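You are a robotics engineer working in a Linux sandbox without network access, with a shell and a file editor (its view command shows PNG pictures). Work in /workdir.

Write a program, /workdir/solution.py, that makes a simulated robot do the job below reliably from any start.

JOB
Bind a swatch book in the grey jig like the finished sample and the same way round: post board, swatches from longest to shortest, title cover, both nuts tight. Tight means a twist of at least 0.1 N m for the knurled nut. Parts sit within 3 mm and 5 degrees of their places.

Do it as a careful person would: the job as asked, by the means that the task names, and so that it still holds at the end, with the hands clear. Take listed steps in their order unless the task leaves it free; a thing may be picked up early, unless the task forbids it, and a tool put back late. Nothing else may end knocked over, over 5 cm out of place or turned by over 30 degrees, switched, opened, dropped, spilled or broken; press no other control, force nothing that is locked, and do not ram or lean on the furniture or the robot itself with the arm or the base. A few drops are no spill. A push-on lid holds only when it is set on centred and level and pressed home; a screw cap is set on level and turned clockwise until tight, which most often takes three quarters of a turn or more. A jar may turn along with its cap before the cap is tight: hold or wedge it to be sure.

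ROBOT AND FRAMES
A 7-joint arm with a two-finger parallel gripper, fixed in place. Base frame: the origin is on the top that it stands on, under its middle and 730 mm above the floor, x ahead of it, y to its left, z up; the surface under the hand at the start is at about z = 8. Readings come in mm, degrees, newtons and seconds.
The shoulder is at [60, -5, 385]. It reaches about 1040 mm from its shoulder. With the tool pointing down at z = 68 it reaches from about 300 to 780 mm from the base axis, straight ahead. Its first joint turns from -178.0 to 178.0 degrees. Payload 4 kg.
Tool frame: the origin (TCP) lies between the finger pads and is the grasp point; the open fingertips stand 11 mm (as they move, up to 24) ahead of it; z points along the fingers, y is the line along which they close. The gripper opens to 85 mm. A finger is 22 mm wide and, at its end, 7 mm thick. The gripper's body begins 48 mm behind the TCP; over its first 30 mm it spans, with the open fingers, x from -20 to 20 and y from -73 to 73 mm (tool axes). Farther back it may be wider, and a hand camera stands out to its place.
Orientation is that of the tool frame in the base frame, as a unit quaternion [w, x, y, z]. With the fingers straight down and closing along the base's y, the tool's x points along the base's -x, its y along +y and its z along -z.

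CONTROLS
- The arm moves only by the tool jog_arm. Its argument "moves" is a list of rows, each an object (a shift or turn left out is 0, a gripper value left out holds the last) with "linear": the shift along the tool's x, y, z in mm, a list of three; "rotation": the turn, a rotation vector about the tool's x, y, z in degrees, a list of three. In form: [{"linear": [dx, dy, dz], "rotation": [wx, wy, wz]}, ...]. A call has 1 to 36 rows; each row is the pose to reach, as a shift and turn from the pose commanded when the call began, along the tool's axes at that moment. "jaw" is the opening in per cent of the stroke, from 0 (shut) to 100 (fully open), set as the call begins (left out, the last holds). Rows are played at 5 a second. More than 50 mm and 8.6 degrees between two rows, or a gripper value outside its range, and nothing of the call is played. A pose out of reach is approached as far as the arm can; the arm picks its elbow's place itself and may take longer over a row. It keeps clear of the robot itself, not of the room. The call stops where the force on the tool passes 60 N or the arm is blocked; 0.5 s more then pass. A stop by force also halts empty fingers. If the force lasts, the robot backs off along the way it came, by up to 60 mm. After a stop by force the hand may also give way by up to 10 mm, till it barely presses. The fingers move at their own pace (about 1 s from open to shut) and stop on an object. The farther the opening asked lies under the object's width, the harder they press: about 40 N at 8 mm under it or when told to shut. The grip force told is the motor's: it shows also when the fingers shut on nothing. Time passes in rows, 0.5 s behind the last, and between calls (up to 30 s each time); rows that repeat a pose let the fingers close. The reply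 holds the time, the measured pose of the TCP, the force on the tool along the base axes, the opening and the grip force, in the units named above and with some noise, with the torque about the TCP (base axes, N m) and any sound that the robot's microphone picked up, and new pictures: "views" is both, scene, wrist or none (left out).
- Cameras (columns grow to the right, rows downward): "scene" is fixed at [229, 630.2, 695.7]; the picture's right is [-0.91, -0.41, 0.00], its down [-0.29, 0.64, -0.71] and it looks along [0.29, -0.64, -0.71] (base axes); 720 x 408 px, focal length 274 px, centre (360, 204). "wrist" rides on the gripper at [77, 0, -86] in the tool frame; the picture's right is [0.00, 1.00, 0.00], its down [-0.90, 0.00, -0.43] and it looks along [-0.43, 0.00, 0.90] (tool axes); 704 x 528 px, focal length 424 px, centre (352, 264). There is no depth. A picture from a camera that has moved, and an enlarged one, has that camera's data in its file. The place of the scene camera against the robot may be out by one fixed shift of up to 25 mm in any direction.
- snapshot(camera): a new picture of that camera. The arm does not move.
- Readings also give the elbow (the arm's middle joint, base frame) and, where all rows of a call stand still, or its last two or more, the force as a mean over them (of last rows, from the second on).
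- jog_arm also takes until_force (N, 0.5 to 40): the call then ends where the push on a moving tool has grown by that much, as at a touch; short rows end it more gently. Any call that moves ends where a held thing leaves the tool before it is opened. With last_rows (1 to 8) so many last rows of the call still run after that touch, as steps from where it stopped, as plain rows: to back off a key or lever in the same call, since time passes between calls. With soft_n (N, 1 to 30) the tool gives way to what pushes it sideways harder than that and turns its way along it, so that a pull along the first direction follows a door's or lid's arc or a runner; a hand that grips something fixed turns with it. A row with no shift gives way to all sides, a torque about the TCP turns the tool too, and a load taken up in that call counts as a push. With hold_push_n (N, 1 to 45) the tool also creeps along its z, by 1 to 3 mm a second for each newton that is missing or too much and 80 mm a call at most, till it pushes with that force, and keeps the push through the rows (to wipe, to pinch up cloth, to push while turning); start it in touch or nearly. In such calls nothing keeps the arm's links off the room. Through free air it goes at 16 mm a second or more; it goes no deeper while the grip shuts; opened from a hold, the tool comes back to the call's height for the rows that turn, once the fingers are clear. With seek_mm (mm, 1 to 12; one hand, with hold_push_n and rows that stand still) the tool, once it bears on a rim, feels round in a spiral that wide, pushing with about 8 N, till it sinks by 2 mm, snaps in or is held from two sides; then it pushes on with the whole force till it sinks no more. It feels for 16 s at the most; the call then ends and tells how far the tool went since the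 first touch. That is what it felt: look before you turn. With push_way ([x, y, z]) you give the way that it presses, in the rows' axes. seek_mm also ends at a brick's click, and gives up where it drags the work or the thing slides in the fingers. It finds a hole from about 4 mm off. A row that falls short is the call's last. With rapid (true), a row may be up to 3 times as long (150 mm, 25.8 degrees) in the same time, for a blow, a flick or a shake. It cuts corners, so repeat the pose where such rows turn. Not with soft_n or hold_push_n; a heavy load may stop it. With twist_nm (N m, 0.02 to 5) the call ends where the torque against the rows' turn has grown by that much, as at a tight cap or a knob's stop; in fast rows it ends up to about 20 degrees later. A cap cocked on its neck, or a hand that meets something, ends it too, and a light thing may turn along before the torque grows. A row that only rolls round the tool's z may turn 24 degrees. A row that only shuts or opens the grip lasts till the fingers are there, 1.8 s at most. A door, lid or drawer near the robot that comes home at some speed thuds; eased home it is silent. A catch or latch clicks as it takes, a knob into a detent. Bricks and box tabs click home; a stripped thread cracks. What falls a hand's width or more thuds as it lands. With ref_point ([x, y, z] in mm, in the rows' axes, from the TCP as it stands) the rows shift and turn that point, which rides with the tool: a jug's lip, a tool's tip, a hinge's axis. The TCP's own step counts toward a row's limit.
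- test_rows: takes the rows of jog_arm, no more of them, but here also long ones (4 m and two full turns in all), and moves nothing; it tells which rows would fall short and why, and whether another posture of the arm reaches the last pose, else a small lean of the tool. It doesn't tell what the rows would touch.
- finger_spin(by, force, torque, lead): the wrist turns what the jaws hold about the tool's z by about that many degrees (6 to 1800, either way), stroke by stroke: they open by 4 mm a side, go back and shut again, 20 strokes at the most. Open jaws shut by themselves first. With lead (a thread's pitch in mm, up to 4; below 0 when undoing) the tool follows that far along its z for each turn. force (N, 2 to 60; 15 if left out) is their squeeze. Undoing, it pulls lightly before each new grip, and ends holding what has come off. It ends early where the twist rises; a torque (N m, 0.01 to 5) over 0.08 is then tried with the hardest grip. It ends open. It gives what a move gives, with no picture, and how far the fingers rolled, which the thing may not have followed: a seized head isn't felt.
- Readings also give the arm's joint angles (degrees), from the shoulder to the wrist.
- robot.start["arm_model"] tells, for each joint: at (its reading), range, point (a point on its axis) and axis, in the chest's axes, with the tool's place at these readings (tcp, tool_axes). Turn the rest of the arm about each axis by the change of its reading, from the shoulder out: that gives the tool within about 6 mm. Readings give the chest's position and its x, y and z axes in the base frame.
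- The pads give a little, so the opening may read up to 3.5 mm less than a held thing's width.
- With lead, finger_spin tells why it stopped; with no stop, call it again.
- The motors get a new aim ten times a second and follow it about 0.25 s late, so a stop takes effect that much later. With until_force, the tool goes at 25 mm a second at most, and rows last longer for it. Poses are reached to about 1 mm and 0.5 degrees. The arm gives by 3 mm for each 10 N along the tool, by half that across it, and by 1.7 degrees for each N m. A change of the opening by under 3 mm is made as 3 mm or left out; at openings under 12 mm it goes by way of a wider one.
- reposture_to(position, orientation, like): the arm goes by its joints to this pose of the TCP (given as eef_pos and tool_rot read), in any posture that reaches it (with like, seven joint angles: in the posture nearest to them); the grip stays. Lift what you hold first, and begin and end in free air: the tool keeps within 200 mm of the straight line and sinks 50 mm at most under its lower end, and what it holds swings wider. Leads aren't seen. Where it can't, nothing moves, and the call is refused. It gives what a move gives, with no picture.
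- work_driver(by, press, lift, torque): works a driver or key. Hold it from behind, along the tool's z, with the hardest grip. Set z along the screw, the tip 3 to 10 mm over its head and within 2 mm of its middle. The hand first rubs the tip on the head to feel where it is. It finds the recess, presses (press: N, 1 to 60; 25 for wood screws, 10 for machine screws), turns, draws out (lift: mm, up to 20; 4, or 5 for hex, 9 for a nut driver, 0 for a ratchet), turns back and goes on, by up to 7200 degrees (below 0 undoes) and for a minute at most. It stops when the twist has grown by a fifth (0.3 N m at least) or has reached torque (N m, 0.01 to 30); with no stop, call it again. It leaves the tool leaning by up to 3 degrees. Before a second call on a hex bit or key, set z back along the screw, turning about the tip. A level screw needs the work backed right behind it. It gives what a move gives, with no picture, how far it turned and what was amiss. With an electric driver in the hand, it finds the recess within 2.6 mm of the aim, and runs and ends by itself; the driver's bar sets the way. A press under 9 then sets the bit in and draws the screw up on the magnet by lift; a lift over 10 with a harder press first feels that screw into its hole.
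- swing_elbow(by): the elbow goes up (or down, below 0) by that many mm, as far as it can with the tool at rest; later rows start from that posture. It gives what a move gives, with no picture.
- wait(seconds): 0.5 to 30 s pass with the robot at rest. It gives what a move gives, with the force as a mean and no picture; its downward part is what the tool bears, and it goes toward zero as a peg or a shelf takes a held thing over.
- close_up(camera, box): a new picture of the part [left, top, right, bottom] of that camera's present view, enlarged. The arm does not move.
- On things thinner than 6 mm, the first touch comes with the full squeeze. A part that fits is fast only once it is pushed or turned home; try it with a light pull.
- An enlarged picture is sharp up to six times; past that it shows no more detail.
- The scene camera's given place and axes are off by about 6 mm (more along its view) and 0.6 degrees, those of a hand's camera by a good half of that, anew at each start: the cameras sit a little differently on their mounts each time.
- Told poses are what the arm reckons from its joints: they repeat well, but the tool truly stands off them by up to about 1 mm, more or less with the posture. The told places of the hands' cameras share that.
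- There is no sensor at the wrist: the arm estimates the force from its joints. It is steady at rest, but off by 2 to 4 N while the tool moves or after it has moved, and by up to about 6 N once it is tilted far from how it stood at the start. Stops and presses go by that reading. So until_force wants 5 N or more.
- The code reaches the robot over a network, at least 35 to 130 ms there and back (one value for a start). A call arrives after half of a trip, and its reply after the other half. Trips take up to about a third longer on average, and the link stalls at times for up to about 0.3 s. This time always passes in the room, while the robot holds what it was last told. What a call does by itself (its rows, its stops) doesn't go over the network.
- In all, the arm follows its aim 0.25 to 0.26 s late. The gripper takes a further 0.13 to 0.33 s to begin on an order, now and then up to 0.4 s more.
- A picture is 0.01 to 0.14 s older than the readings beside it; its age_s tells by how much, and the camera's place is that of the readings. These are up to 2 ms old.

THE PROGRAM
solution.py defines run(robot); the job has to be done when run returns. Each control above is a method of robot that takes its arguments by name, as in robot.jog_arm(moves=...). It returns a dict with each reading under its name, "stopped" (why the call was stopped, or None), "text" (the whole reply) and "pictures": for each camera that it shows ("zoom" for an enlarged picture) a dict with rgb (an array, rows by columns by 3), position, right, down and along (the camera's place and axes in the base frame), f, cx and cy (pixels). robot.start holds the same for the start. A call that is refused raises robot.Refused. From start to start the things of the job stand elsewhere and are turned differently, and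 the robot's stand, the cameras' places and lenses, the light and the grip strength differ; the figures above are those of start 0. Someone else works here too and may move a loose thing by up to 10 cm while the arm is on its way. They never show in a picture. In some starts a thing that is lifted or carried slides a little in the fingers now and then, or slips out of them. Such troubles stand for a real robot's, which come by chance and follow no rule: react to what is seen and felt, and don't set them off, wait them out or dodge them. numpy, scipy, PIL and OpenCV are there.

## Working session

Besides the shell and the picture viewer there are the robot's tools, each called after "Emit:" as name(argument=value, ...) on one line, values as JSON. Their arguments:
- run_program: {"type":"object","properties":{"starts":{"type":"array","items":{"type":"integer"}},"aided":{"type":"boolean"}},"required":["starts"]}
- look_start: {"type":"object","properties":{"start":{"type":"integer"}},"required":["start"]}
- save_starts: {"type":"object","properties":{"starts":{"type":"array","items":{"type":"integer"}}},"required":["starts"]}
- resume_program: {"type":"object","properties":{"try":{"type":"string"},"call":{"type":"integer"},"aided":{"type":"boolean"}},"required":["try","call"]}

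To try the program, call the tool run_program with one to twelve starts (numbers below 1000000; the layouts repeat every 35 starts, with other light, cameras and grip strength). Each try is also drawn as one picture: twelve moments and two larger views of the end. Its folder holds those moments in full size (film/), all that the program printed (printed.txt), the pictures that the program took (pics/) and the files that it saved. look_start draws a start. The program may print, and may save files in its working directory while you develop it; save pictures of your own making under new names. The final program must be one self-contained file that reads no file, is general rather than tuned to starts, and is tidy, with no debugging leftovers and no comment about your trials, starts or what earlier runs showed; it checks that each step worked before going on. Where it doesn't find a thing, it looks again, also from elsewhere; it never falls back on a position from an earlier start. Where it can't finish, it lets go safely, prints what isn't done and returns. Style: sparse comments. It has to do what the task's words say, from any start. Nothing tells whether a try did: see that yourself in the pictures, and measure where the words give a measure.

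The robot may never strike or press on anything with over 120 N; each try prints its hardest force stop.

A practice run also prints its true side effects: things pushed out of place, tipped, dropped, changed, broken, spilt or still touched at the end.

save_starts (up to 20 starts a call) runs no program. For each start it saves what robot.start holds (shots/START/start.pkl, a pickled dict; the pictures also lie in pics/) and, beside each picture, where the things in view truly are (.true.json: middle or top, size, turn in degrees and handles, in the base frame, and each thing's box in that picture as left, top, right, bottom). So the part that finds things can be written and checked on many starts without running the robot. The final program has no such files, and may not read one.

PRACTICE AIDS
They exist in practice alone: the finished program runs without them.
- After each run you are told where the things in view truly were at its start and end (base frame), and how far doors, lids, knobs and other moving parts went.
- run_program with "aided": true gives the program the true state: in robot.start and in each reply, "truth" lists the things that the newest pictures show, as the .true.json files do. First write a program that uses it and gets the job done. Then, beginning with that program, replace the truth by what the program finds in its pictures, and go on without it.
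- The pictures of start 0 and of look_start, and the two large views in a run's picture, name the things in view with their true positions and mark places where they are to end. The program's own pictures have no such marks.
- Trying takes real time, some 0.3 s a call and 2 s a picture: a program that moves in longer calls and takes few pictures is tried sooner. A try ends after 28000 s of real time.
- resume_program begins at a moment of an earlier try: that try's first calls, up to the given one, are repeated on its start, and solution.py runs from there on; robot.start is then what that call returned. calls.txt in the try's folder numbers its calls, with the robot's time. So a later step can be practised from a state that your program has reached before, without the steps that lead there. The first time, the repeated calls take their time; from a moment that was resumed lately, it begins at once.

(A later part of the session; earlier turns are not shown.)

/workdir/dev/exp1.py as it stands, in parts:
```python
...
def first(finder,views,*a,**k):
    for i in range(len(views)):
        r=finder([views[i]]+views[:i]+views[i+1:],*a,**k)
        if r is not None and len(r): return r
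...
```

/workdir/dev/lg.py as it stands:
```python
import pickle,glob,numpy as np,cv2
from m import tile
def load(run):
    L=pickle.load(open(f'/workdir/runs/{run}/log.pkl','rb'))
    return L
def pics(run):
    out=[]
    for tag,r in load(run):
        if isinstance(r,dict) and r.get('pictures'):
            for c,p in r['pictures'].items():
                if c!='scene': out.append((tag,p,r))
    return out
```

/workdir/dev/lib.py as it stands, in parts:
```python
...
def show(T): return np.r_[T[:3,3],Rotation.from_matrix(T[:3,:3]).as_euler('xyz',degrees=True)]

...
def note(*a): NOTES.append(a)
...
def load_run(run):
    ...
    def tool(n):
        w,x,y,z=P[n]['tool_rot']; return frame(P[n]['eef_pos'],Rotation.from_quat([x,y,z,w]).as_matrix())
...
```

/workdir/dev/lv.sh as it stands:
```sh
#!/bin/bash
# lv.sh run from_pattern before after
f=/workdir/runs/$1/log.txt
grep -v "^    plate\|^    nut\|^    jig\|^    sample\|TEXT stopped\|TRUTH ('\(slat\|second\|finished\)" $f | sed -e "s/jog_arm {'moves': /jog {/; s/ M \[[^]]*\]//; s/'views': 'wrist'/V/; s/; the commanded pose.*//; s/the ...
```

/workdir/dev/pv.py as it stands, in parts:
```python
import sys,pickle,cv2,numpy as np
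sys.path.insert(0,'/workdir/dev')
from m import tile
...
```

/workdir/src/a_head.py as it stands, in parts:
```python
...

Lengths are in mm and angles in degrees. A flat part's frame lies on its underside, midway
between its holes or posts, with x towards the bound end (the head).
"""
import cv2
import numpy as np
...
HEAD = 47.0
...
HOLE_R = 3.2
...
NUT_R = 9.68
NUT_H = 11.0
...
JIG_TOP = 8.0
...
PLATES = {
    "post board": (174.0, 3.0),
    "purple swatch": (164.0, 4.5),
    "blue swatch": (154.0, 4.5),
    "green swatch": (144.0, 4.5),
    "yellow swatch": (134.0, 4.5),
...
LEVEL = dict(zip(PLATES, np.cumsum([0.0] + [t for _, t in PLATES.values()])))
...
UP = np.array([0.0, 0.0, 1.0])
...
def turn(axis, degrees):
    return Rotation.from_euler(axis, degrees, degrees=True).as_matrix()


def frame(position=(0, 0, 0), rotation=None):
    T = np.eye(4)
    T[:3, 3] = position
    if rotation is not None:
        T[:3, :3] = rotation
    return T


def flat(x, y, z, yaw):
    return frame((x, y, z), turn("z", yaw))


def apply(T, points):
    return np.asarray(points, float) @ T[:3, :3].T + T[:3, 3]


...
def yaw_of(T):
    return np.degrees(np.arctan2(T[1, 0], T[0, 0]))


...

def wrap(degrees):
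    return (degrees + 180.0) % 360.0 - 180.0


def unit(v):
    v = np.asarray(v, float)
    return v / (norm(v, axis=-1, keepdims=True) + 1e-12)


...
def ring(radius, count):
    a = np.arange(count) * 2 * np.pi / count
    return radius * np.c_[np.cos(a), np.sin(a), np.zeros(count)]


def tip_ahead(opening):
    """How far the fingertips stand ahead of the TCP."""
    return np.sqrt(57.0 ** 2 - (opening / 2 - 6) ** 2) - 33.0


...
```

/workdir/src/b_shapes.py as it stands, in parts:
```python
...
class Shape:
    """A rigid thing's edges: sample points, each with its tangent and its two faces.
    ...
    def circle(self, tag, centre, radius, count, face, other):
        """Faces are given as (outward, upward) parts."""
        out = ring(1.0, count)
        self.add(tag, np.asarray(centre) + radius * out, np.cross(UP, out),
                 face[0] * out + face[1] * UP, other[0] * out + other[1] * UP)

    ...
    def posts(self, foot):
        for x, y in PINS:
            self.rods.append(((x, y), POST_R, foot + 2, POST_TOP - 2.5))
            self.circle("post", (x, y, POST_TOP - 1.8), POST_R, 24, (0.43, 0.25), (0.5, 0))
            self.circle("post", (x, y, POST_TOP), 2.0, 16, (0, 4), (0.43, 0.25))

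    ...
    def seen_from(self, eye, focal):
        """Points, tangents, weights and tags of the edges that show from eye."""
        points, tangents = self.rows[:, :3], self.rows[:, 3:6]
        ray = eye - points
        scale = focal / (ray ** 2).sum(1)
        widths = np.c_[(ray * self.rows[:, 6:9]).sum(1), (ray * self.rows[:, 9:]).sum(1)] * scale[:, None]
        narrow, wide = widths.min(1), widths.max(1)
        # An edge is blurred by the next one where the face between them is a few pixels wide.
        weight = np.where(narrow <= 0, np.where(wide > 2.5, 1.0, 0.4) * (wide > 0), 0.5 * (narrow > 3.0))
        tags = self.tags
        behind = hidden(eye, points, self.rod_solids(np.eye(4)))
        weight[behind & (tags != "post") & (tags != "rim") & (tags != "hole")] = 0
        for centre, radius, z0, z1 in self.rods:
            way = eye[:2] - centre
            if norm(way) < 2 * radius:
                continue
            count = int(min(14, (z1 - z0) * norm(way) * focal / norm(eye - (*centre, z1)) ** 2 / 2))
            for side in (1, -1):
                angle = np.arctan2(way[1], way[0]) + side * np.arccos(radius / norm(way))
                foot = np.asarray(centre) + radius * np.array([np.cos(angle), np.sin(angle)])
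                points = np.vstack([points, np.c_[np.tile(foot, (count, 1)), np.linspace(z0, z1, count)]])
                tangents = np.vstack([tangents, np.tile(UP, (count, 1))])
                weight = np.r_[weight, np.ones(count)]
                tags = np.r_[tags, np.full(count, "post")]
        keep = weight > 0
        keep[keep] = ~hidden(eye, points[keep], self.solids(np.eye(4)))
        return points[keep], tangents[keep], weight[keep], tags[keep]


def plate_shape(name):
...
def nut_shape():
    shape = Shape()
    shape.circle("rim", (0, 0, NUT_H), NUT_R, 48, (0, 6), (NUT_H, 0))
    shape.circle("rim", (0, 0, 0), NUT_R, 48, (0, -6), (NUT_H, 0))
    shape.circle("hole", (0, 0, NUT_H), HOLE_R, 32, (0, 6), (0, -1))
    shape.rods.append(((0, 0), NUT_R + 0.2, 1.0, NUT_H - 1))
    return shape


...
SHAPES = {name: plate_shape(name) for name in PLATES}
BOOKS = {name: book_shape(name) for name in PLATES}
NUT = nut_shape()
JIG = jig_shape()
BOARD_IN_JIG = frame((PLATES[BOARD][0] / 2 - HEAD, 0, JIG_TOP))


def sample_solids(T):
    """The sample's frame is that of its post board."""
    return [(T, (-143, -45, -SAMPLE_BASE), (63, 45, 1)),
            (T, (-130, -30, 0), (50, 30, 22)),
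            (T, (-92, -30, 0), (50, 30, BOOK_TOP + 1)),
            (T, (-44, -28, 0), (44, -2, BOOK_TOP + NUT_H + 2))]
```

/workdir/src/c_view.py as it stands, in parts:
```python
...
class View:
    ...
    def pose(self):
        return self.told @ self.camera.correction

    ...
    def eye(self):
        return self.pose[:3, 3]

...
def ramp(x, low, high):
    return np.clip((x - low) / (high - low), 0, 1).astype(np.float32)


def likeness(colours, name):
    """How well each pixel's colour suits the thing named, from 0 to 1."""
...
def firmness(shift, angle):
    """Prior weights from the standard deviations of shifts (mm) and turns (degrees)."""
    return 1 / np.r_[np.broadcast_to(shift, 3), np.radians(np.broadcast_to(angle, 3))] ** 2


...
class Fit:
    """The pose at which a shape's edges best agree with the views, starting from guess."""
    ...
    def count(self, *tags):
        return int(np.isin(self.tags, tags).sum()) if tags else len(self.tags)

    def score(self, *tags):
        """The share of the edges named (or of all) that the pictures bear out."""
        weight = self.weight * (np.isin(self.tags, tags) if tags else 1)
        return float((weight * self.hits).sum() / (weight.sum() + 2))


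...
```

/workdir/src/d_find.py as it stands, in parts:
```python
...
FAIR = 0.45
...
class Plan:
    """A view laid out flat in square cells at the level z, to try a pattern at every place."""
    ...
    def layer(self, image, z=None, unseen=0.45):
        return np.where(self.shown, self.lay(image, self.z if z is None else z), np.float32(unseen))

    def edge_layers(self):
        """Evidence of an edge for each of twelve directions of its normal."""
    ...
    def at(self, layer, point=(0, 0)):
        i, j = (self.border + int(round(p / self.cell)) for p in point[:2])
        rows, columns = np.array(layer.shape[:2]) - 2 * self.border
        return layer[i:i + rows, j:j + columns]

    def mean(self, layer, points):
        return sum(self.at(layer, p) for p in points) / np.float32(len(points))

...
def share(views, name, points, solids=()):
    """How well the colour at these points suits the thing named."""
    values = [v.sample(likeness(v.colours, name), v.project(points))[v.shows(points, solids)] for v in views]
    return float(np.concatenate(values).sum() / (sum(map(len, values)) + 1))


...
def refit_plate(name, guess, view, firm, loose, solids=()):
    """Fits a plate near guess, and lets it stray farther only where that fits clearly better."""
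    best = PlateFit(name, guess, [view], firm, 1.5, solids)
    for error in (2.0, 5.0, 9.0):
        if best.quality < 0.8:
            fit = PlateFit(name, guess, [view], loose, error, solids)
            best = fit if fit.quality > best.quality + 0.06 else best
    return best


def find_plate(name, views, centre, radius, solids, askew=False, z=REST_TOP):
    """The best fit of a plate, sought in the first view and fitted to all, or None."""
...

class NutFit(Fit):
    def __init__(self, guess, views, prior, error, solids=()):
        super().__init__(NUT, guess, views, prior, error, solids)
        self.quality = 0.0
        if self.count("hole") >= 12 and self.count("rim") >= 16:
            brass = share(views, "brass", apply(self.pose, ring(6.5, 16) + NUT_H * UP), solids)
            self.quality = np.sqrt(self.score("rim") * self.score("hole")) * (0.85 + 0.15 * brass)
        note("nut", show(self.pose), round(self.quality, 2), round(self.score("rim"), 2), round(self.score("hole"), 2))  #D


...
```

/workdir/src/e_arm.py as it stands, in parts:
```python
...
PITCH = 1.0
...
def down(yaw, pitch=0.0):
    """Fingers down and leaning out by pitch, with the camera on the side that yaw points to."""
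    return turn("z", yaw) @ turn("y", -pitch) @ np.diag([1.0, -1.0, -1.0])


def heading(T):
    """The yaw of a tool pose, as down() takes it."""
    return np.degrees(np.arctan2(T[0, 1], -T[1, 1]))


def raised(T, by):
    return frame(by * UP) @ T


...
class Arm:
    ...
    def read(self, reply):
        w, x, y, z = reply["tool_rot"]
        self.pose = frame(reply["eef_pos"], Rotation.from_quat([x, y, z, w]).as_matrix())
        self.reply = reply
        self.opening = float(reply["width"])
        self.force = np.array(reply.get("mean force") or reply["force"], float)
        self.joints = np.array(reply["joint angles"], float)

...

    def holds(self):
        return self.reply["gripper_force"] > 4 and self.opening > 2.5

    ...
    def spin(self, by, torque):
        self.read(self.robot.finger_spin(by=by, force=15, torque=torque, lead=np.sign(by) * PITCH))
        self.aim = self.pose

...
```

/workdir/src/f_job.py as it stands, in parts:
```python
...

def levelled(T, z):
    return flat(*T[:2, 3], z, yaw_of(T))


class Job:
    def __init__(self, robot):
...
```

```bash
cd /workdir; cp -r src src_v1; grep -h "^## nut at" runs/014_*/log.txt runs/012_start{0,3,14}/log.txt | awk '{printf "%.1f%s ", $4, substr($5,1,1)}'; echo; grep -h "^## nut height" runs/01[24]_*/log.txt | sed 's/\[/ /;s/\]/ /' | awk '{printf "%s/%s ", $6,$NF}'; echo; grep -h "^## holes at" runs/014_*/log.txt | sed 's/\[/ /;s/\]/ /' | awk '{if ($4>41.5||$5>41.5) printf "%s/%s ", $4,$5}'; echo; grep -h "^## left" runs/014_*/log.txt | awk '{if ($3>1.5||$3<-1) printf "%.1f ", $3}'; echo; grep -c "pressed" runs/014_*/log.txt | tr '\n' ' '; echo; for k in hover close held seated; do echo -n "$k: "; grep -h "^## $k" runs/01[24]_*/log.txt | grep -v nut | awk '{print $NF, $3}' | sort -n | head -8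 | tr '\n' ' '; echo; done; grep -h "fingers rolled" runs/014_start{2,5,6,7,8}/log.txt | cut -c12-120 | awk '{printf "%s ", $3; if ($0 ~ /stopped/) print $8,$9,$10,$11}'
```

```text
43.3T 47.1T 40.2F 40.0F 39.4F 39.8F 39.8F 39.8F 40.1F 39.9F 39.9F 40.3F 40.1F 39.9F 40.4F 40.1F 40.3F 40.7F 40.6F 39.9F 43.6T 43.2F 43.7T 43.7T 43.5T 44.1T 44.1T 43.4F 43.6T 43.5T 43.5T 43.1T 46.8T 47.0T 43.7T 43.4T 43.5T 43.5T 43.8T 43.3T 43.6T 42.7F 42.7T 43.5T 42.8T 43.9T 43.7T 43.8T 43.5T 
0.22/0.78 0.2/0.78 2.79/0.79 0.04/0.85 -0.57/0.8 -0.4/0.82 -0.01/0.92 0.84/0.77 0.6/0.79 5.61/0.15 9.83/0.19 9.92/0.2 0.2/0.9 0.65/0.89 -0.13/0.92 -0.33/0.92 0.89/0.92 0.76/0.91 -0.09/0.89 0.06/0.88 0.02/0.91 0.19/0.9 0.61/0.9 0.6/0.88 0.61/0.9 0.45/0.85 0.78/0.87 0.4/0.88 0.02/0.91 -0.73/0.92 
42./40.73 44.41/44.6 43.79/43.99 46.19/46.22 44.06/44.15 43.79/43.85 46.16/46.23 43.35/43.38 
2.7 2.0 2.0 1.7 2.5 1.6 1.6 1.6 1.6 1.8 2.0 
runs/014_start1/log.txt:0 runs/014_start10/log.txt:0 runs/014_start11/log.txt:0 runs/014_start12/log.txt:0 runs/014_start13/log.txt:0 runs/014_start2/log.txt:0 runs/014_start4/log.txt:0 runs/014_start5/log.txt:0 runs/014_start6/log.txt:0 runs/014_start7/log.txt:0 runs/014_start8/log.txt:0 runs/014_start9/log.txt:0 
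hover: 0.64 pink 0.64 pink 0.67 yellow 0.69 pink 0.71 pink 0.72 pink 0.74 green 0.77 pink 
close: 0.35 pink 0.47 pink 0.47 pink 0.57 yellow 0.67 post 0.69 pink 0.7 pink 0.71 pink 
held: 0.41 pink 0.44 yellow 0.53 post 0.54 yellow 0.58 blue 0.58 pink 0.59 blue 0.61 pink 
seated: 0.53 title 0.56 title 0.6 post 0.6 title 0.61 pink 0.61 pink 0.64 title 0.64 title 
900.0 900.0 361.0 stopped: the twist at
910.0 900.0 372.0 stopped: the twist at
900.0 900.0 372.0 stopped: the twist at
910.0 900.0 373.0 stopped: the twist at
920.0 900.0 322.0 stopped: the twist at
920.0 910.0 317.0 stopped: the twist at
910.0 900.0 373.0 stopped: the twist at
920.0 900.0 343.0 stopped: the twist at
930.0 720.0 522.0 stopped: the twist at
940.0 900.0 343.0 stopped: the twist at
```

```bash
cd /workdir; grep -n "holes at \[4[3-6]\|nut at 4[67]" runs/01[24]_*/log.txt | cut -c1-80; f=$(grep -l "holes at \[44.41" runs/014_*/log.txt); r=$(basename $(dirname $f)); dev/lv.sh $r "holes at \[44.41" 50 50 1 | grep -v "TRUTH" | cut -c1-130 | grep -B16 -A20 "44.41"
```

```text
runs/012_start16/log.txt:600:## holes at [45.15 45.27]
runs/012_start16/log.txt:618:## holes at [45.01 45.13]
runs/012_start16/log.txt:636:## holes at [46.33 46.4 ]
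runs/014_start10/log.txt:749:## nut at 47.081845140121274 True
runs/014_start12/log.txt:564:## holes at [44.41 44.6 ]
runs/014_start12/log.txt:582:## holes at [43.79 43.99]
runs/014_start12/log.txt:600:## holes at [46.19 46.22]
runs/014_start2/log.txt:615:## holes at [44.06 44.15]
runs/014_start2/log.txt:632:## holes at [43.79 43.85]
runs/014_start2/log.txt:649:## holes at [46.16 46.23]
runs/014_start6/log.txt:644:## nut at 46.834750881120556 True
runs/014_start6/log.txt:661:## nut at 47.002178133003554 True
runs/014_start9/log.txt:680:## holes at [43.35 43.38]
## close red swatch [766.31  51.97   8.65   0.26  -0.3    0.05] 0.77
144 jog {1} t 286.1 [759.5, 51.6, 43.1] F [0.0, 1.6, -0.6] w 65.9 0.0 q [0, 75, -13, 44, 15, 58, -10] 
145 jog {6, 'until_force': 6.0} t 287.9 [761.1, 52.0, 25.0] F [-0.2, -0.1, 1.2] w 65.9 0.0 q [0, 76, -13, 43, 15, 57, -10] 
146 jog {1} t 288.6 [759.9, 51.8, 28.2] F [-1.0, 0.4, 1.5] w 65.9 0.0 q [0, 76, -13, 44, 14, 57, -10] 
147 jog {5, 'jaw': 56.9} t 290.8 [759.9, 52.0, 28.2] F [-0.9, 0.4, 1.8] w 54.0 25.0 q [0, 76, -13, 44, 14, 57, -10] 
148 jog {6} t 292.5 [760.4, 51.7, 103.7] F [-0.8, 0.6, 0.6] w 54.0 24.5 q [0, 70, -14, 44, 15, 64, -10] 
149 jog {14, V} t 295.9 [536.1, 186.2, 103.5] F [0.2, 1.6, 0.1] w 54.0 25.0 q [16, 48, -10, 97, 17, 33, -36] 
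## held red swatch [  -6.25   -0.19   19.73 -179.96   -3.95    0.13] 0.84
## posts [ 1.09  0.11 -0.53 -0.02  0.01 -0.33] 0.78 0.52 46
150 jog {3} t 297.2 [567.1, 142.1, 91.7] F [-1.8, 1.7, -1.0] w 54.0 24.7 q [9, 51, -11, 94, 18, 34, -30] 
151 jog {4, V} t 298.6 [567.0, 141.6, 78.8] F [0.9, 1.0, 0.9] w 54.0 24.7 q [10, 52, -10, 94, 18, 32, -31] 
## held red swatch [  -6.22   -0.21   19.7  -179.95   -3.88    0.14] 0.96
152 jog {2} t 299.6 [567.1, 141.6, 76.9] F [0.4, -0.3, 0.4] w 54.0 24.7 q [10, 52, -10, 94, 18, 32, -31] 
153 jog {6, 'until_force': 6.0} t 301.5 [566.4, 141.5, 72.1] F [0.2, 1.0, 1.2] w 54.0 24.7 q [10, 53, -10, 94, 18, 31, -31] stoppe
154 jog {4, V} t 302.9 [566.5, 141.8, 72.1] F [-1.5, 0.3, 1.7] w 54.0 24.4 q [10, 53, -10, 94, 18, 31, -31] 
## held red swatch [  -6.25   -0.19   19.63 -179.97   -3.92    0.15] 0.96
## holes at [44.41 44.6 ]
155 jog {1} t 303.7 [567.5, 141.6, 81.9] F [-0.3, 1.0, -0.7] w 54.0 24.6 q [10, 52, -11, 94, 18, 32, -30] 
156 jog {4, V} t 305.1 [567.5, 141.8, 79.0] F [-0.5, 1.6, 0.8] w 54.0 24.2 q [10, 52, -10, 94, 18, 32, -31] 
## held red swatch [  -6.22   -0.22   19.69 -179.95   -3.89    0.14] 0.96
157 jog {2} t 306.2 [567.6, 141.9, 76.9] F [-2.3, 0.1, 1.3] w 54.0 24.3 q [10, 52, -10, 94, 18, 32, -31] 
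158 jog {7, 'until_force': 6.0} t 308.4 [566.2, 141.5, 71.5] F [1.0, 1.5, 1.4] w 54.0 25.0 q [10, 53, -10, 94, 18, 31, -31] stoppe
159 jog {4, V} t 309.7 [566.3, 141.6, 71.5] F [-0.9, 0.2, 2.0] w 54.0 24.6 q [10, 53, -10, 94, 18, 31, -31] 
## held red swatch [  -6.24   -0.2    19.61 -179.94   -3.89    0.15] 0.94
## holes at [43.79 43.99]
160 jog {1} t 310.6 [567.3, 141.5, 82.2] F [-0.3, 1.0, -1.2] w 54.0 24.5 q [10, 52, -10, 94, 18, 32, -30] 
161 jog {4, V} t 312.0 [568.0, 142.0, 79.0] F [0.1, 1.2, 0.9] w 54.0 24.1 q [10, 52, -10, 94, 18, 32, -30] 
## held red swatch [  -6.22   -0.23   19.7  -179.92   -3.91    0.13] 0.96
162 jog {2} t 313.0 [568.2, 142.1, 76.8] F [-1.1, 1.2, 1.6] w 54.0 24.4 q [10, 52, -10, 94, 18, 32, -30] 
163 jog {6, 'until_force': 6.0} t 314.9 [568.2, 142.0, 73.9] F [-1.0, -1.0, 1.3] w 54.0 24.7 q [10, 53, -10, 94, 18, 32, -30] stop
164 jog {4, V} t 316.3 [568.3, 142.1, 73.9] F [-0.5, -1.1, 1.1] w 54.0 24.6 q [10, 53, -10, 94, 18, 32, -30] 
## held red swatch [  -6.23   -0.2    19.61 -179.95   -3.87    0.15] 0.94
## holes at [46.19 46.22]
165 jog {1} t 317.1 [568.3, 141.2, 83.6] F [-0.8, 1.8, -0.4] w 54.0 24.6 q [10, 52, -10, 94, 17, 33, -30] 
166 jog {4, V} t 318.5 [566.8, 141.7, 78.4] F [-0.3, -0.5, 0.5] w 54.0 24.7 q [10, 52, -10, 94, 18, 32, -30] 
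## held red swatch [  -6.2    -0.21   19.71 -179.95   -3.83    0.13] 0.94
167 jog {2} t 319.5 [566.7, 141.7, 76.2] F [-0.3, -0.6, -0.5] w 54.0 24.9 q [10, 52, -10, 94, 18, 32, -30] 
```

```bash
cd /workdir; cat > dev/t_bias.py <<'E'
import sys; sys.path.insert(0,'/workdir/dev')
from lib import *
def pose_of(s):
    c=np.array(s.split(),float); return frame(c[:3],Rotation.from_euler('xyz',c[3:],degrees=True).as_matrix())
for run in sys.argv[1:]:
    P,view,jig,sample,log=load_run(run)
    book=levelled(jig,0)@BOARD_IN_JIG
    n=0; name=None; print(run, 'corr',show(view(sorted(P)[0]).camera.correction),'jig',show(jig)[:2])
    res={}
    for l in log.splitlines():
        m=re.match(r'(\d+) jog',l)
        if m: n=int(m.group(1))
        m=re.match(r'## held (.*?) \[(.*?)\]',l)
        if m: name,grip=m.group(1),pose_of(m.group(2))
        if l.startswith('## posts') and name in PLATES and name not in res:
            v=view(n); prev=list(PLATES)[list(PLATES).index(name)-1]
            solids=SHAPES[name].solids(v.tool@inv(grip))
            f=Fit(BOOKS[prev],book,[v],firmness((3,3,1.5),(0.3,0.2,2)),1.5,solids)
            sh=Shape(); sh.posts(LEVEL[name])
            g=Fit(sh,f.pose,[v],firmness((3,3,0.05),(0.02,0.02,0.3)),1.0,solids,levelled(f.pose,8))
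            tips=frame((0,-15,46))
            res[name]=[show(inv(book@tips)@f.pose@tips)[[0,1,2,5]],show(inv(book@tips)@g.pose@tips)[[0,1]],g.score(),g.count(),show(grip)[4]]
        if l.startswith('## holes at'):
            v=view(n); T=inv(book)@v.tool@inv(grip)
            res[name].append(np.r_[apply(T,(0,-15,0))-(0,-15,0),yaw_of(T)].round(2))
    for k,r in res.items(): print('  %-7s'%k[:6],'pitch %3.0f'%r[4],'fit',r[0],'posts',r[1],'%.2f'%r[2],r[3],'in',r[-1], len(r)-5)
E
python3 dev/t_bias.py 014_start12 014_start2 014_start7 012_start16
```

```text
014_start12 corr [ 1.04 -2.69 -7.16 -0.26 -0.2   0.2 ] jig [531.48 140.25]
  purple  pitch   4 fit [ 0.35  0.93 -0.08  0.04] posts [0.37 0.96] 0.93 55 in [ 0.43  0.88 39.91 -0.09] 1
  blue s  pitch  -8 fit [ 0.29  0.85 -0.71  0.  ] posts [0.29 0.89] 0.93 80 in [ 0.7   0.5  39.97 -0.01] 1
  green   pitch  -0 fit [ 0.67  0.6  -0.65 -0.16] posts [0.66 0.65] 0.92 79 in [ 1.13  0.81 40.54  0.08] 1
  yellow  pitch  -4 fit [ 0.61  1.15  0.23 -0.07] posts [0.44 0.97] 0.92 77 in [ 1.11  0.68 40.38 -0.02] 1
  orange  pitch   8 fit [ 0.27  0.57 -1.14 -0.19] posts [0.25 0.63] 0.84 76 in [ 0.56  0.49 40.3  -0.12] 1
  pink s  pitch -12 fit [ 0.65  1.75 -0.24 -0.08] posts [0.52 1.62] 0.82 55 in [ 1.06  1.5  40.08 -0.15] 1
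  red sw  pitch  -4 fit [ 1.36  1.41 -0.63 -0.24] posts [0.51 0.96] 0.84 46 in [ 1.1   1.12 40.24 -0.09] 4
  title   pitch  -0 fit [ 0.74  1.24 -1.55 -0.18] posts [0.2 1.1] 0.86 37 in [ 1.13  0.9  39.82 -0.3 ] 1
014_start2 corr [ 0.37  1.76  0.26 -0.18 -0.04  0.21] jig [530.44 139.86]
  purple  pitch  -0 fit [0.28 0.62 0.31 0.02] posts [0.26 0.57] 0.81 59 in [ 0.75  0.69 39.86  0.16] 1
  blue s  pitch  -8 fit [0.28 0.85 0.18 0.  ] posts [0.29 0.81] 0.89 81 in [ 1.01  0.89 39.81  0.01] 1
  green   pitch  -0 fit [ 0.4   0.6   0.21 -0.03] posts [0.41 0.56] 0.93 80 in [ 0.48  0.18 39.76  0.04] 1
  yellow  pitch  -0 fit [ 0.45  0.49  0.11 -0.01] posts [0.45 0.47] 0.91 77 in [ 0.73  0.88 39.66 -0.08] 1
  orange  pitch  -0 fit [ 0.34  0.56 -0.09 -0.13] posts [0.34 0.55] 0.84 76 in [ 0.4   0.4  39.86 -0.13] 1
  pink s  pitch -16 fit [ 0.67  1.01  0.82 -0.35] posts [0.42 0.6 ] 0.79 53 in [ 0.82  0.89 39.59 -0.56] 1
  red sw  pitch  -4 fit [ 0.8   0.82  0.24 -0.59] posts [0.47 0.65] 0.84 51 in [ 0.82  0.74 40.4  -0.43] 1
  title   pitch  -0 fit [ 1.01  0.62 -0.92 -0.45] posts [0.08 0.61] 0.85 39 in [ 0.87  0.48 40.61 -0.48] 4
014_start7 corr [ 1.12  2.78  1.06 -0.06  0.28  0.32] jig [529.94  90.17]
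  purple  pitch  12 fit [ 0.23 -0.36 -0.92  0.07] posts [0.6  0.08] 0.83 39 in [ 0.65 -0.63 40.46 -0.08] 1
  blue s  pitch  -0 fit [ 0.34 -0.08  0.17 -0.04] posts [ 0.31 -0.06] 0.91 54 in [ 0.81  0.39 41.03 -0.19] 1
  green   pitch  -0 fit [ 0.61 -0.08 -0.39 -0.31] posts [0.56 0.08] 0.89 68 in [ 0.81 -0.27 40.97 -0.19] 1
  yellow  pitch   0 fit [ 0.53 -0.11 -1.31 -0.28] posts [0.5  0.09] 0.90 77 in [ 0.41  0.04 40.46 -0.26] 1
  orange  pitch  16 fit [ 0.23 -0.61 -1.   -0.38] posts [ 0.55 -0.13] 0.83 67 in [ 0.64 -0.33 39.93 -0.32] 1
  pink s  pitch   0 fit [ 0.15 -0.52 -0.8  -0.28] posts [ 0.12 -0.06] 0.81 64 in [-0.06 -0.34 40.57 -0.33] 1
  red sw  pitch   0 fit [ 0.53 -0.28 -0.29 -0.38] posts [ 0.41 -0.07] 0.57 51 in [ 0.56 -0.15 40.55 -0.56] 1
  title   pitch   0 fit [ 0.6  -0.22 -0.59 -0.69] posts [0.27 0.03] 0.75 39 in [ 0.8   0.08 41.1  -0.59] 1
012_start16 corr [ 2.63 -3.55 -2.04  0.06 -0.42  0.23] jig [480.29 139.87]
  purple  pitch  24 fit [ 0.58 -0.32 -0.03 -0.09] posts [ 0.53 -0.34] 0.91 38 in [ 0.79 -0.17 40.03 -0.18] 1
  blue s  pitch   0 fit [ 0.41 -0.07 -0.28 -0.15] posts [0.38 0.01] 0.87 80 in [ 0.66  0.43 40.42  0.11] 1
  green   pitch  -0 fit [ 0.38 -0.12 -0.49  0.01] posts [ 0.37 -0.09] 0.92 79 in [ 0.55  0.39 40.23 -0.09] 1
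  yellow  pitch   0 fit [ 0.63  0.37  0.74 -0.04] posts [0.44 0.07] 0.93 79 in [ 0.93  0.95 40.36  0.03] 1
  orange  pitch  32 fit [ 0.21 -0.51 -0.26 -0.11] posts [ 0.18 -0.47] 0.92 76 in [ 0.86 -0.24 40.22 -0.12] 1
  pink s  pitch  -4 fit [ 0.92  0.62  0.54 -0.22] posts [0.33 0.13] 0.85 60 in [ 1.    1.07 39.94 -0.33] 1
  red sw  pitch   0 fit [ 1.01  0.8  -0.3  -0.04] posts [0.39 0.41] 0.86 52 in [ 1.1   1.28 40.12 -0.09] 1
  title   pitch  -0 fit [ 1.    0.85 -0.79 -0.25] posts [0.16 0.4 ] 0.90 38 in [ 0.7   0.94 40.39 -0.2 ] 4
```

```bash
cd /workdir; python3 - <<'E'
import re
def sub(path, old, new, count=1):
    s=open(path).read(); assert old in s, (path, old[:60]); open(path,'w').write(s.replace(old,new,count))
sub('src/a_head.py','''Lengths are in mm and angles in degrees. A flat part's frame lies on its underside, midway
between its holes or posts, with x towards the bound end (the head).
''','''Lengths are in mm and angles in degrees. A flat part's frame lies on its underside, midway
between its holes or posts, with x towards the bound end (the head). A nut's frame lies in its
middle, with z along its hole. A grip is the tool's pose in the frame of the thing held.
''')
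sub('src/a_head.py','''def tip_ahead(opening):''','''def cheapest(options, surcharge):
    """The best of the (cost, thing) options, once the slow, never negative surcharge is added."""
    best = (np.inf, None)
    for cost, thing in sorted(options, key=lambda option: option[0]):
        if cost >= best[0]:
            break
        cost += surcharge(thing)
        best = (cost, thing) if cost < best[0] else best
    return best


def tip_ahead(opening):''')
sub('src/a_head.py','''def wrap(degrees):''','''def levelled(T, z):
    return flat(*T[:2, 3], z, yaw_of(T))


def wrap(degrees):''')
sub('src/b_shapes.py','''    shape.circle("rim", (0, 0, NUT_H), NUT_R, 48, (0, 6), (NUT_H, 0))
    shape.circle("rim", (0, 0, 0), NUT_R, 48, (0, -6), (NUT_H, 0))
    shape.circle("hole", (0, 0, NUT_H), HOLE_R, 32, (0, 6), (0, -1))
    shape.rods.append(((0, 0), NUT_R + 0.2, 1.0, NUT_H - 1))
    return shape
''','''    for side in (1, -1):
        shape.circle("rim", (0, 0, side * NUT_H / 2), NUT_R, 48, (0, 6 * side), (NUT_H, 0))
        shape.circle("hole", (0, 0, side * NUT_H / 2), HOLE_R, 32, (0, 6 * side), (0, side))
    shape.rods.append(((0, 0), NUT_R + 0.2, 1 - NUT_H / 2, NUT_H / 2 - 1))
    return shape


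def posts_shape(top):
    shape = Shape()
    shape.posts(LEVEL[top] + PLATES[top][1])
    return shape
''')
sub('src/b_shapes.py','''NUT = nut_shape()
''','''POSTS = {name: posts_shape(name) for name in PLATES}
NUT = nut_shape()
''')
sub('src/b_shapes.py','''def sample_solids(T):''','''TABLE = (np.eye(4), (-2e3, -2e3, -100), (2e3, 2e3, 0))


def nut_solid(T):
    return T, (-10, -10, -NUT_H / 2), (10, 10, NUT_H / 2)


def sample_solids(T):''')
sub('src/b_shapes.py','''BOARD_IN_JIG = frame((PLATES[BOARD][0] / 2 - HEAD, 0, JIG_TOP))


TABLE''','''BOARD_IN_JIG = frame((PLATES[BOARD][0] / 2 - HEAD, 0, JIG_TOP))
TABLE''')
s=open('src/d_find.py').read()
s=s[:s.index('class NutFit')]+'''def find_ledge(views, centre, beyond):
    """Boxes for the longest raised straight edge that lies outside the points given, as of a sill."""
    rays, eyes = [], []
    for view in views:
        lines = cv2.createLineSegmentDetector().detect(np.clip(view.signal[..., 0], 0, 255).astype(np.uint8))[0]
        for ends in [] if lines is None else lines.reshape(-1, 2, 2):
            ray = np.c_[(ends - view.centre) / view.focal, (1, 1)] @ view.pose[:3, :3].T
            if norm(ends[0] - ends[1]) > 60 and ray[:, 2].max() < -0.3 and view.sample(view.room, ends.mean(0)) > 2:
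                rays.append(ray / ray[:, 2:])
                eyes.append(view.eye)
    rays, eyes = np.reshape(rays, (-1, 2, 3)), np.reshape(eyes, (-1, 1, 3))
    best, solids = 600.0, []
    for z in np.arange(12.0, 120.0, 2.0):
        ends = (eyes + rays * (z - eyes[..., 2:]) - centre)[..., :2]
        lengths = norm(ends[:, 1] - ends[:, 0], axis=1)
        for a, b in ends[lengths > 150]:
            normal = unit(b - a)[::-1] * (1, -1)
            normal *= np.sign(normal @ a)
            weights = lengths * np.clip(1 - (abs((ends - a) @ normal).max(1) / 3) ** 2, 0, 1)
            if (weights.sum() > best and normal @ a < 450 and np.ptp(eyes[weights > 0], axis=0).max() > 50
                    and ((beyond - centre)[:, :2] @ normal).max() < normal @ a):
                T = flat(*(centre[:2] + a), 0, np.degrees(np.arctan2(normal[1], normal[0])))
                best = weights.sum()
                solids = [(T, (-1, -2e3, z - 2), (500, 2e3, z + 40)), (T, (90, -2e3, 0), (500, 2e3, 900))]
    return solids


class NutFit(Fit):
    def __init__(self, guess, views, prior, error, solids=()):
        super().__init__(NUT, guess, views, prior, error, solids)
        self.quality = 0.0
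        facing = unit(apply(inv(self.pose), views[0].eye))
        if abs(facing[2]) > 0.55:
            detail, spots, tinted = "hole", ring(6.5, 16) + np.sign(facing[2]) * NUT_H / 2 * UP, 0.15
        else:
            detail, spots, tinted = "post", ring(4.0, 16), 0.6
        if self.count(detail) >= 10 and self.count("rim") >= 16:
            brass = share(views, "brass", apply(self.pose, spots), solids)
            self.quality = np.sqrt(self.score("rim") * self.score(detail)) * (1 - tinted + tinted * brass)
        note("nut", show(self.pose), round(self.quality, 2), round(self.score("rim"), 2), round(self.score(detail), 2))  #D


def refit_nut(guess, view, firm, loose, solids=()):
    best = NutFit(guess, [view], firm, 1.5, solids)
    for error in (1.5, 3.0, 5.0):
        if best.quality < 0.85:
            fit = NutFit(guess, [view], loose, error, solids)
            best = fit if fit.quality > max(best.quality + 0.06, FAIR) else best
    return best


def find_nuts(view, centre, radius, solids, level=0.0):
    """The poses of nuts that lie flat at that level, the surest first."""
    plan = Plan(view, centre, radius, level + NUT_H, 1.0, 16, solids)
    edges = plan.edge_layers()
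    light = plan.layer(view.colours[2], unseen=0.0)
    brass = plan.layer(cv2.dilate(likeness(view.colours, "brass"), np.ones((3, 3))), unseen=0.0)

    def round_edge(size):
        return sum(plan.at(edges[k % 12], p) for k, p in enumerate(ring(size, 24))) / 24

    def score_at(_):
        face = plan.mean(light, ring(6.5, 12))
        darker = ramp((face - plan.mean(light, ring(1.2, 4))) / (face + 0.02), 0.0, 0.3)
        tint = np.maximum(plan.mean(brass, ring(6.5, 12)), 0.7 * ramp(face, 0.85, 1.0))
        return round_edge(NUT_R) * round_edge(HOLE_R + 0.3) ** 0.5 * darker ** 0.5 * tint

    fits = [NutFit(frame((x, y, level + NUT_H / 2)), [view], firmness((20, 20, 0.7), 0.1), 1.5, solids)
            for x, y, _, _ in plan.best(score_at, [0], 6, 0.2)]
    return [fit.pose for fit in fits if fit.quality > 0.55]


def find_tipped_nuts(view, centre, radius, solids, level=0.0):
    """The poses of nuts that lie on their side or lean, at about that level."""
    plan = Plan(view, centre, radius, level + NUT_R, 1.5, 20, solids)
    edges = plan.edge_layers()
    brass = plan.layer(likeness(view.colours, "brass"), unseen=0.0)

    def score_at(_):
        outline = sum(np.max([plan.at(edges[k % 12], size * p) for size in np.arange(5, 12, 1.5)], 0)
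                      for k, p in enumerate(ring(1.0, 24))) / 24
        return outline * plan.mean(brass, ring(4.5, 8)) * (1 - 0.8 * plan.mean(brass, ring(17, 16)))

    found = []
    leans = [(yaw, 90) for yaw in range(0, 180, 20)] + [(yaw, 35) for yaw in range(0, 360, 45)]
    for x, y, _, _ in plan.best(score_at, [0], 4, 0.25, 16.0):
        fits = [NutFit(frame((x, y, level + NUT_R), turn("z", yaw) @ turn("y", tilt)), [view],
                       firmness(4, (12, 12, 0.1)), 2.5, solids) for yaw, tilt in leans]
        found.append(max(fits, key=lambda fit: fit.quality))
    return [fit.pose for fit in sorted(found, key=lambda fit: -fit.quality) if fit.quality > 0.6]
'''
open('src/d_find.py','w').write(s)
sub('src/d_find.py','''            best = fit if fit.quality > best.quality + 0.06 else best
    return best


def find_plate''','''            best = fit if fit.quality > max(best.quality + 0.06, 0.55) else best
    return best


def find_plate''')
sub('src/e_arm.py','''    def holds(self):''','''    def trimmed(self, T):
        """T, shifted so as to make up for how far the hand now stands beside its aim."""
        return frame((self.aim - self.pose)[:3, 3] * (1, 1, 0)) @ T

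    def holds(self):''')
sub('src/e_arm.py','''lead=np.sign(by) * PITCH''','''lead=PITCH if by > 0 else -PITCH''')
sub('src/e_arm.py','''def raised(T, by):''','''def lean_of(T):
    """The pitch of a tool pose, as down() takes it."""
    way = turn("z", -heading(T)) @ T[:3, 2]
    return np.degrees(np.arctan2(way[0], -way[2]))


def raised(T, by):''')
E
sed -n '/^def nut_shape/,/^def jig_shape/p' src/b_shapes.py
```

```text
def nut_shape():
    shape = Shape()
    for side in (1, -1):
        shape.circle("rim", (0, 0, side * NUT_H / 2), NUT_R, 48, (0, 6 * side), (NUT_H, 0))
        shape.circle("hole", (0, 0, side * NUT_H / 2), HOLE_R, 32, (0, 6 * side), (0, side))
    shape.rods.append(((0, 0), NUT_R + 0.2, 1 - NUT_H / 2, NUT_H / 2 - 1))
    return shape


def posts_shape(top):
    shape = Shape()
    shape.posts(LEVEL[top] + PLATES[top][1])
    return shape


def jig_shape():
```

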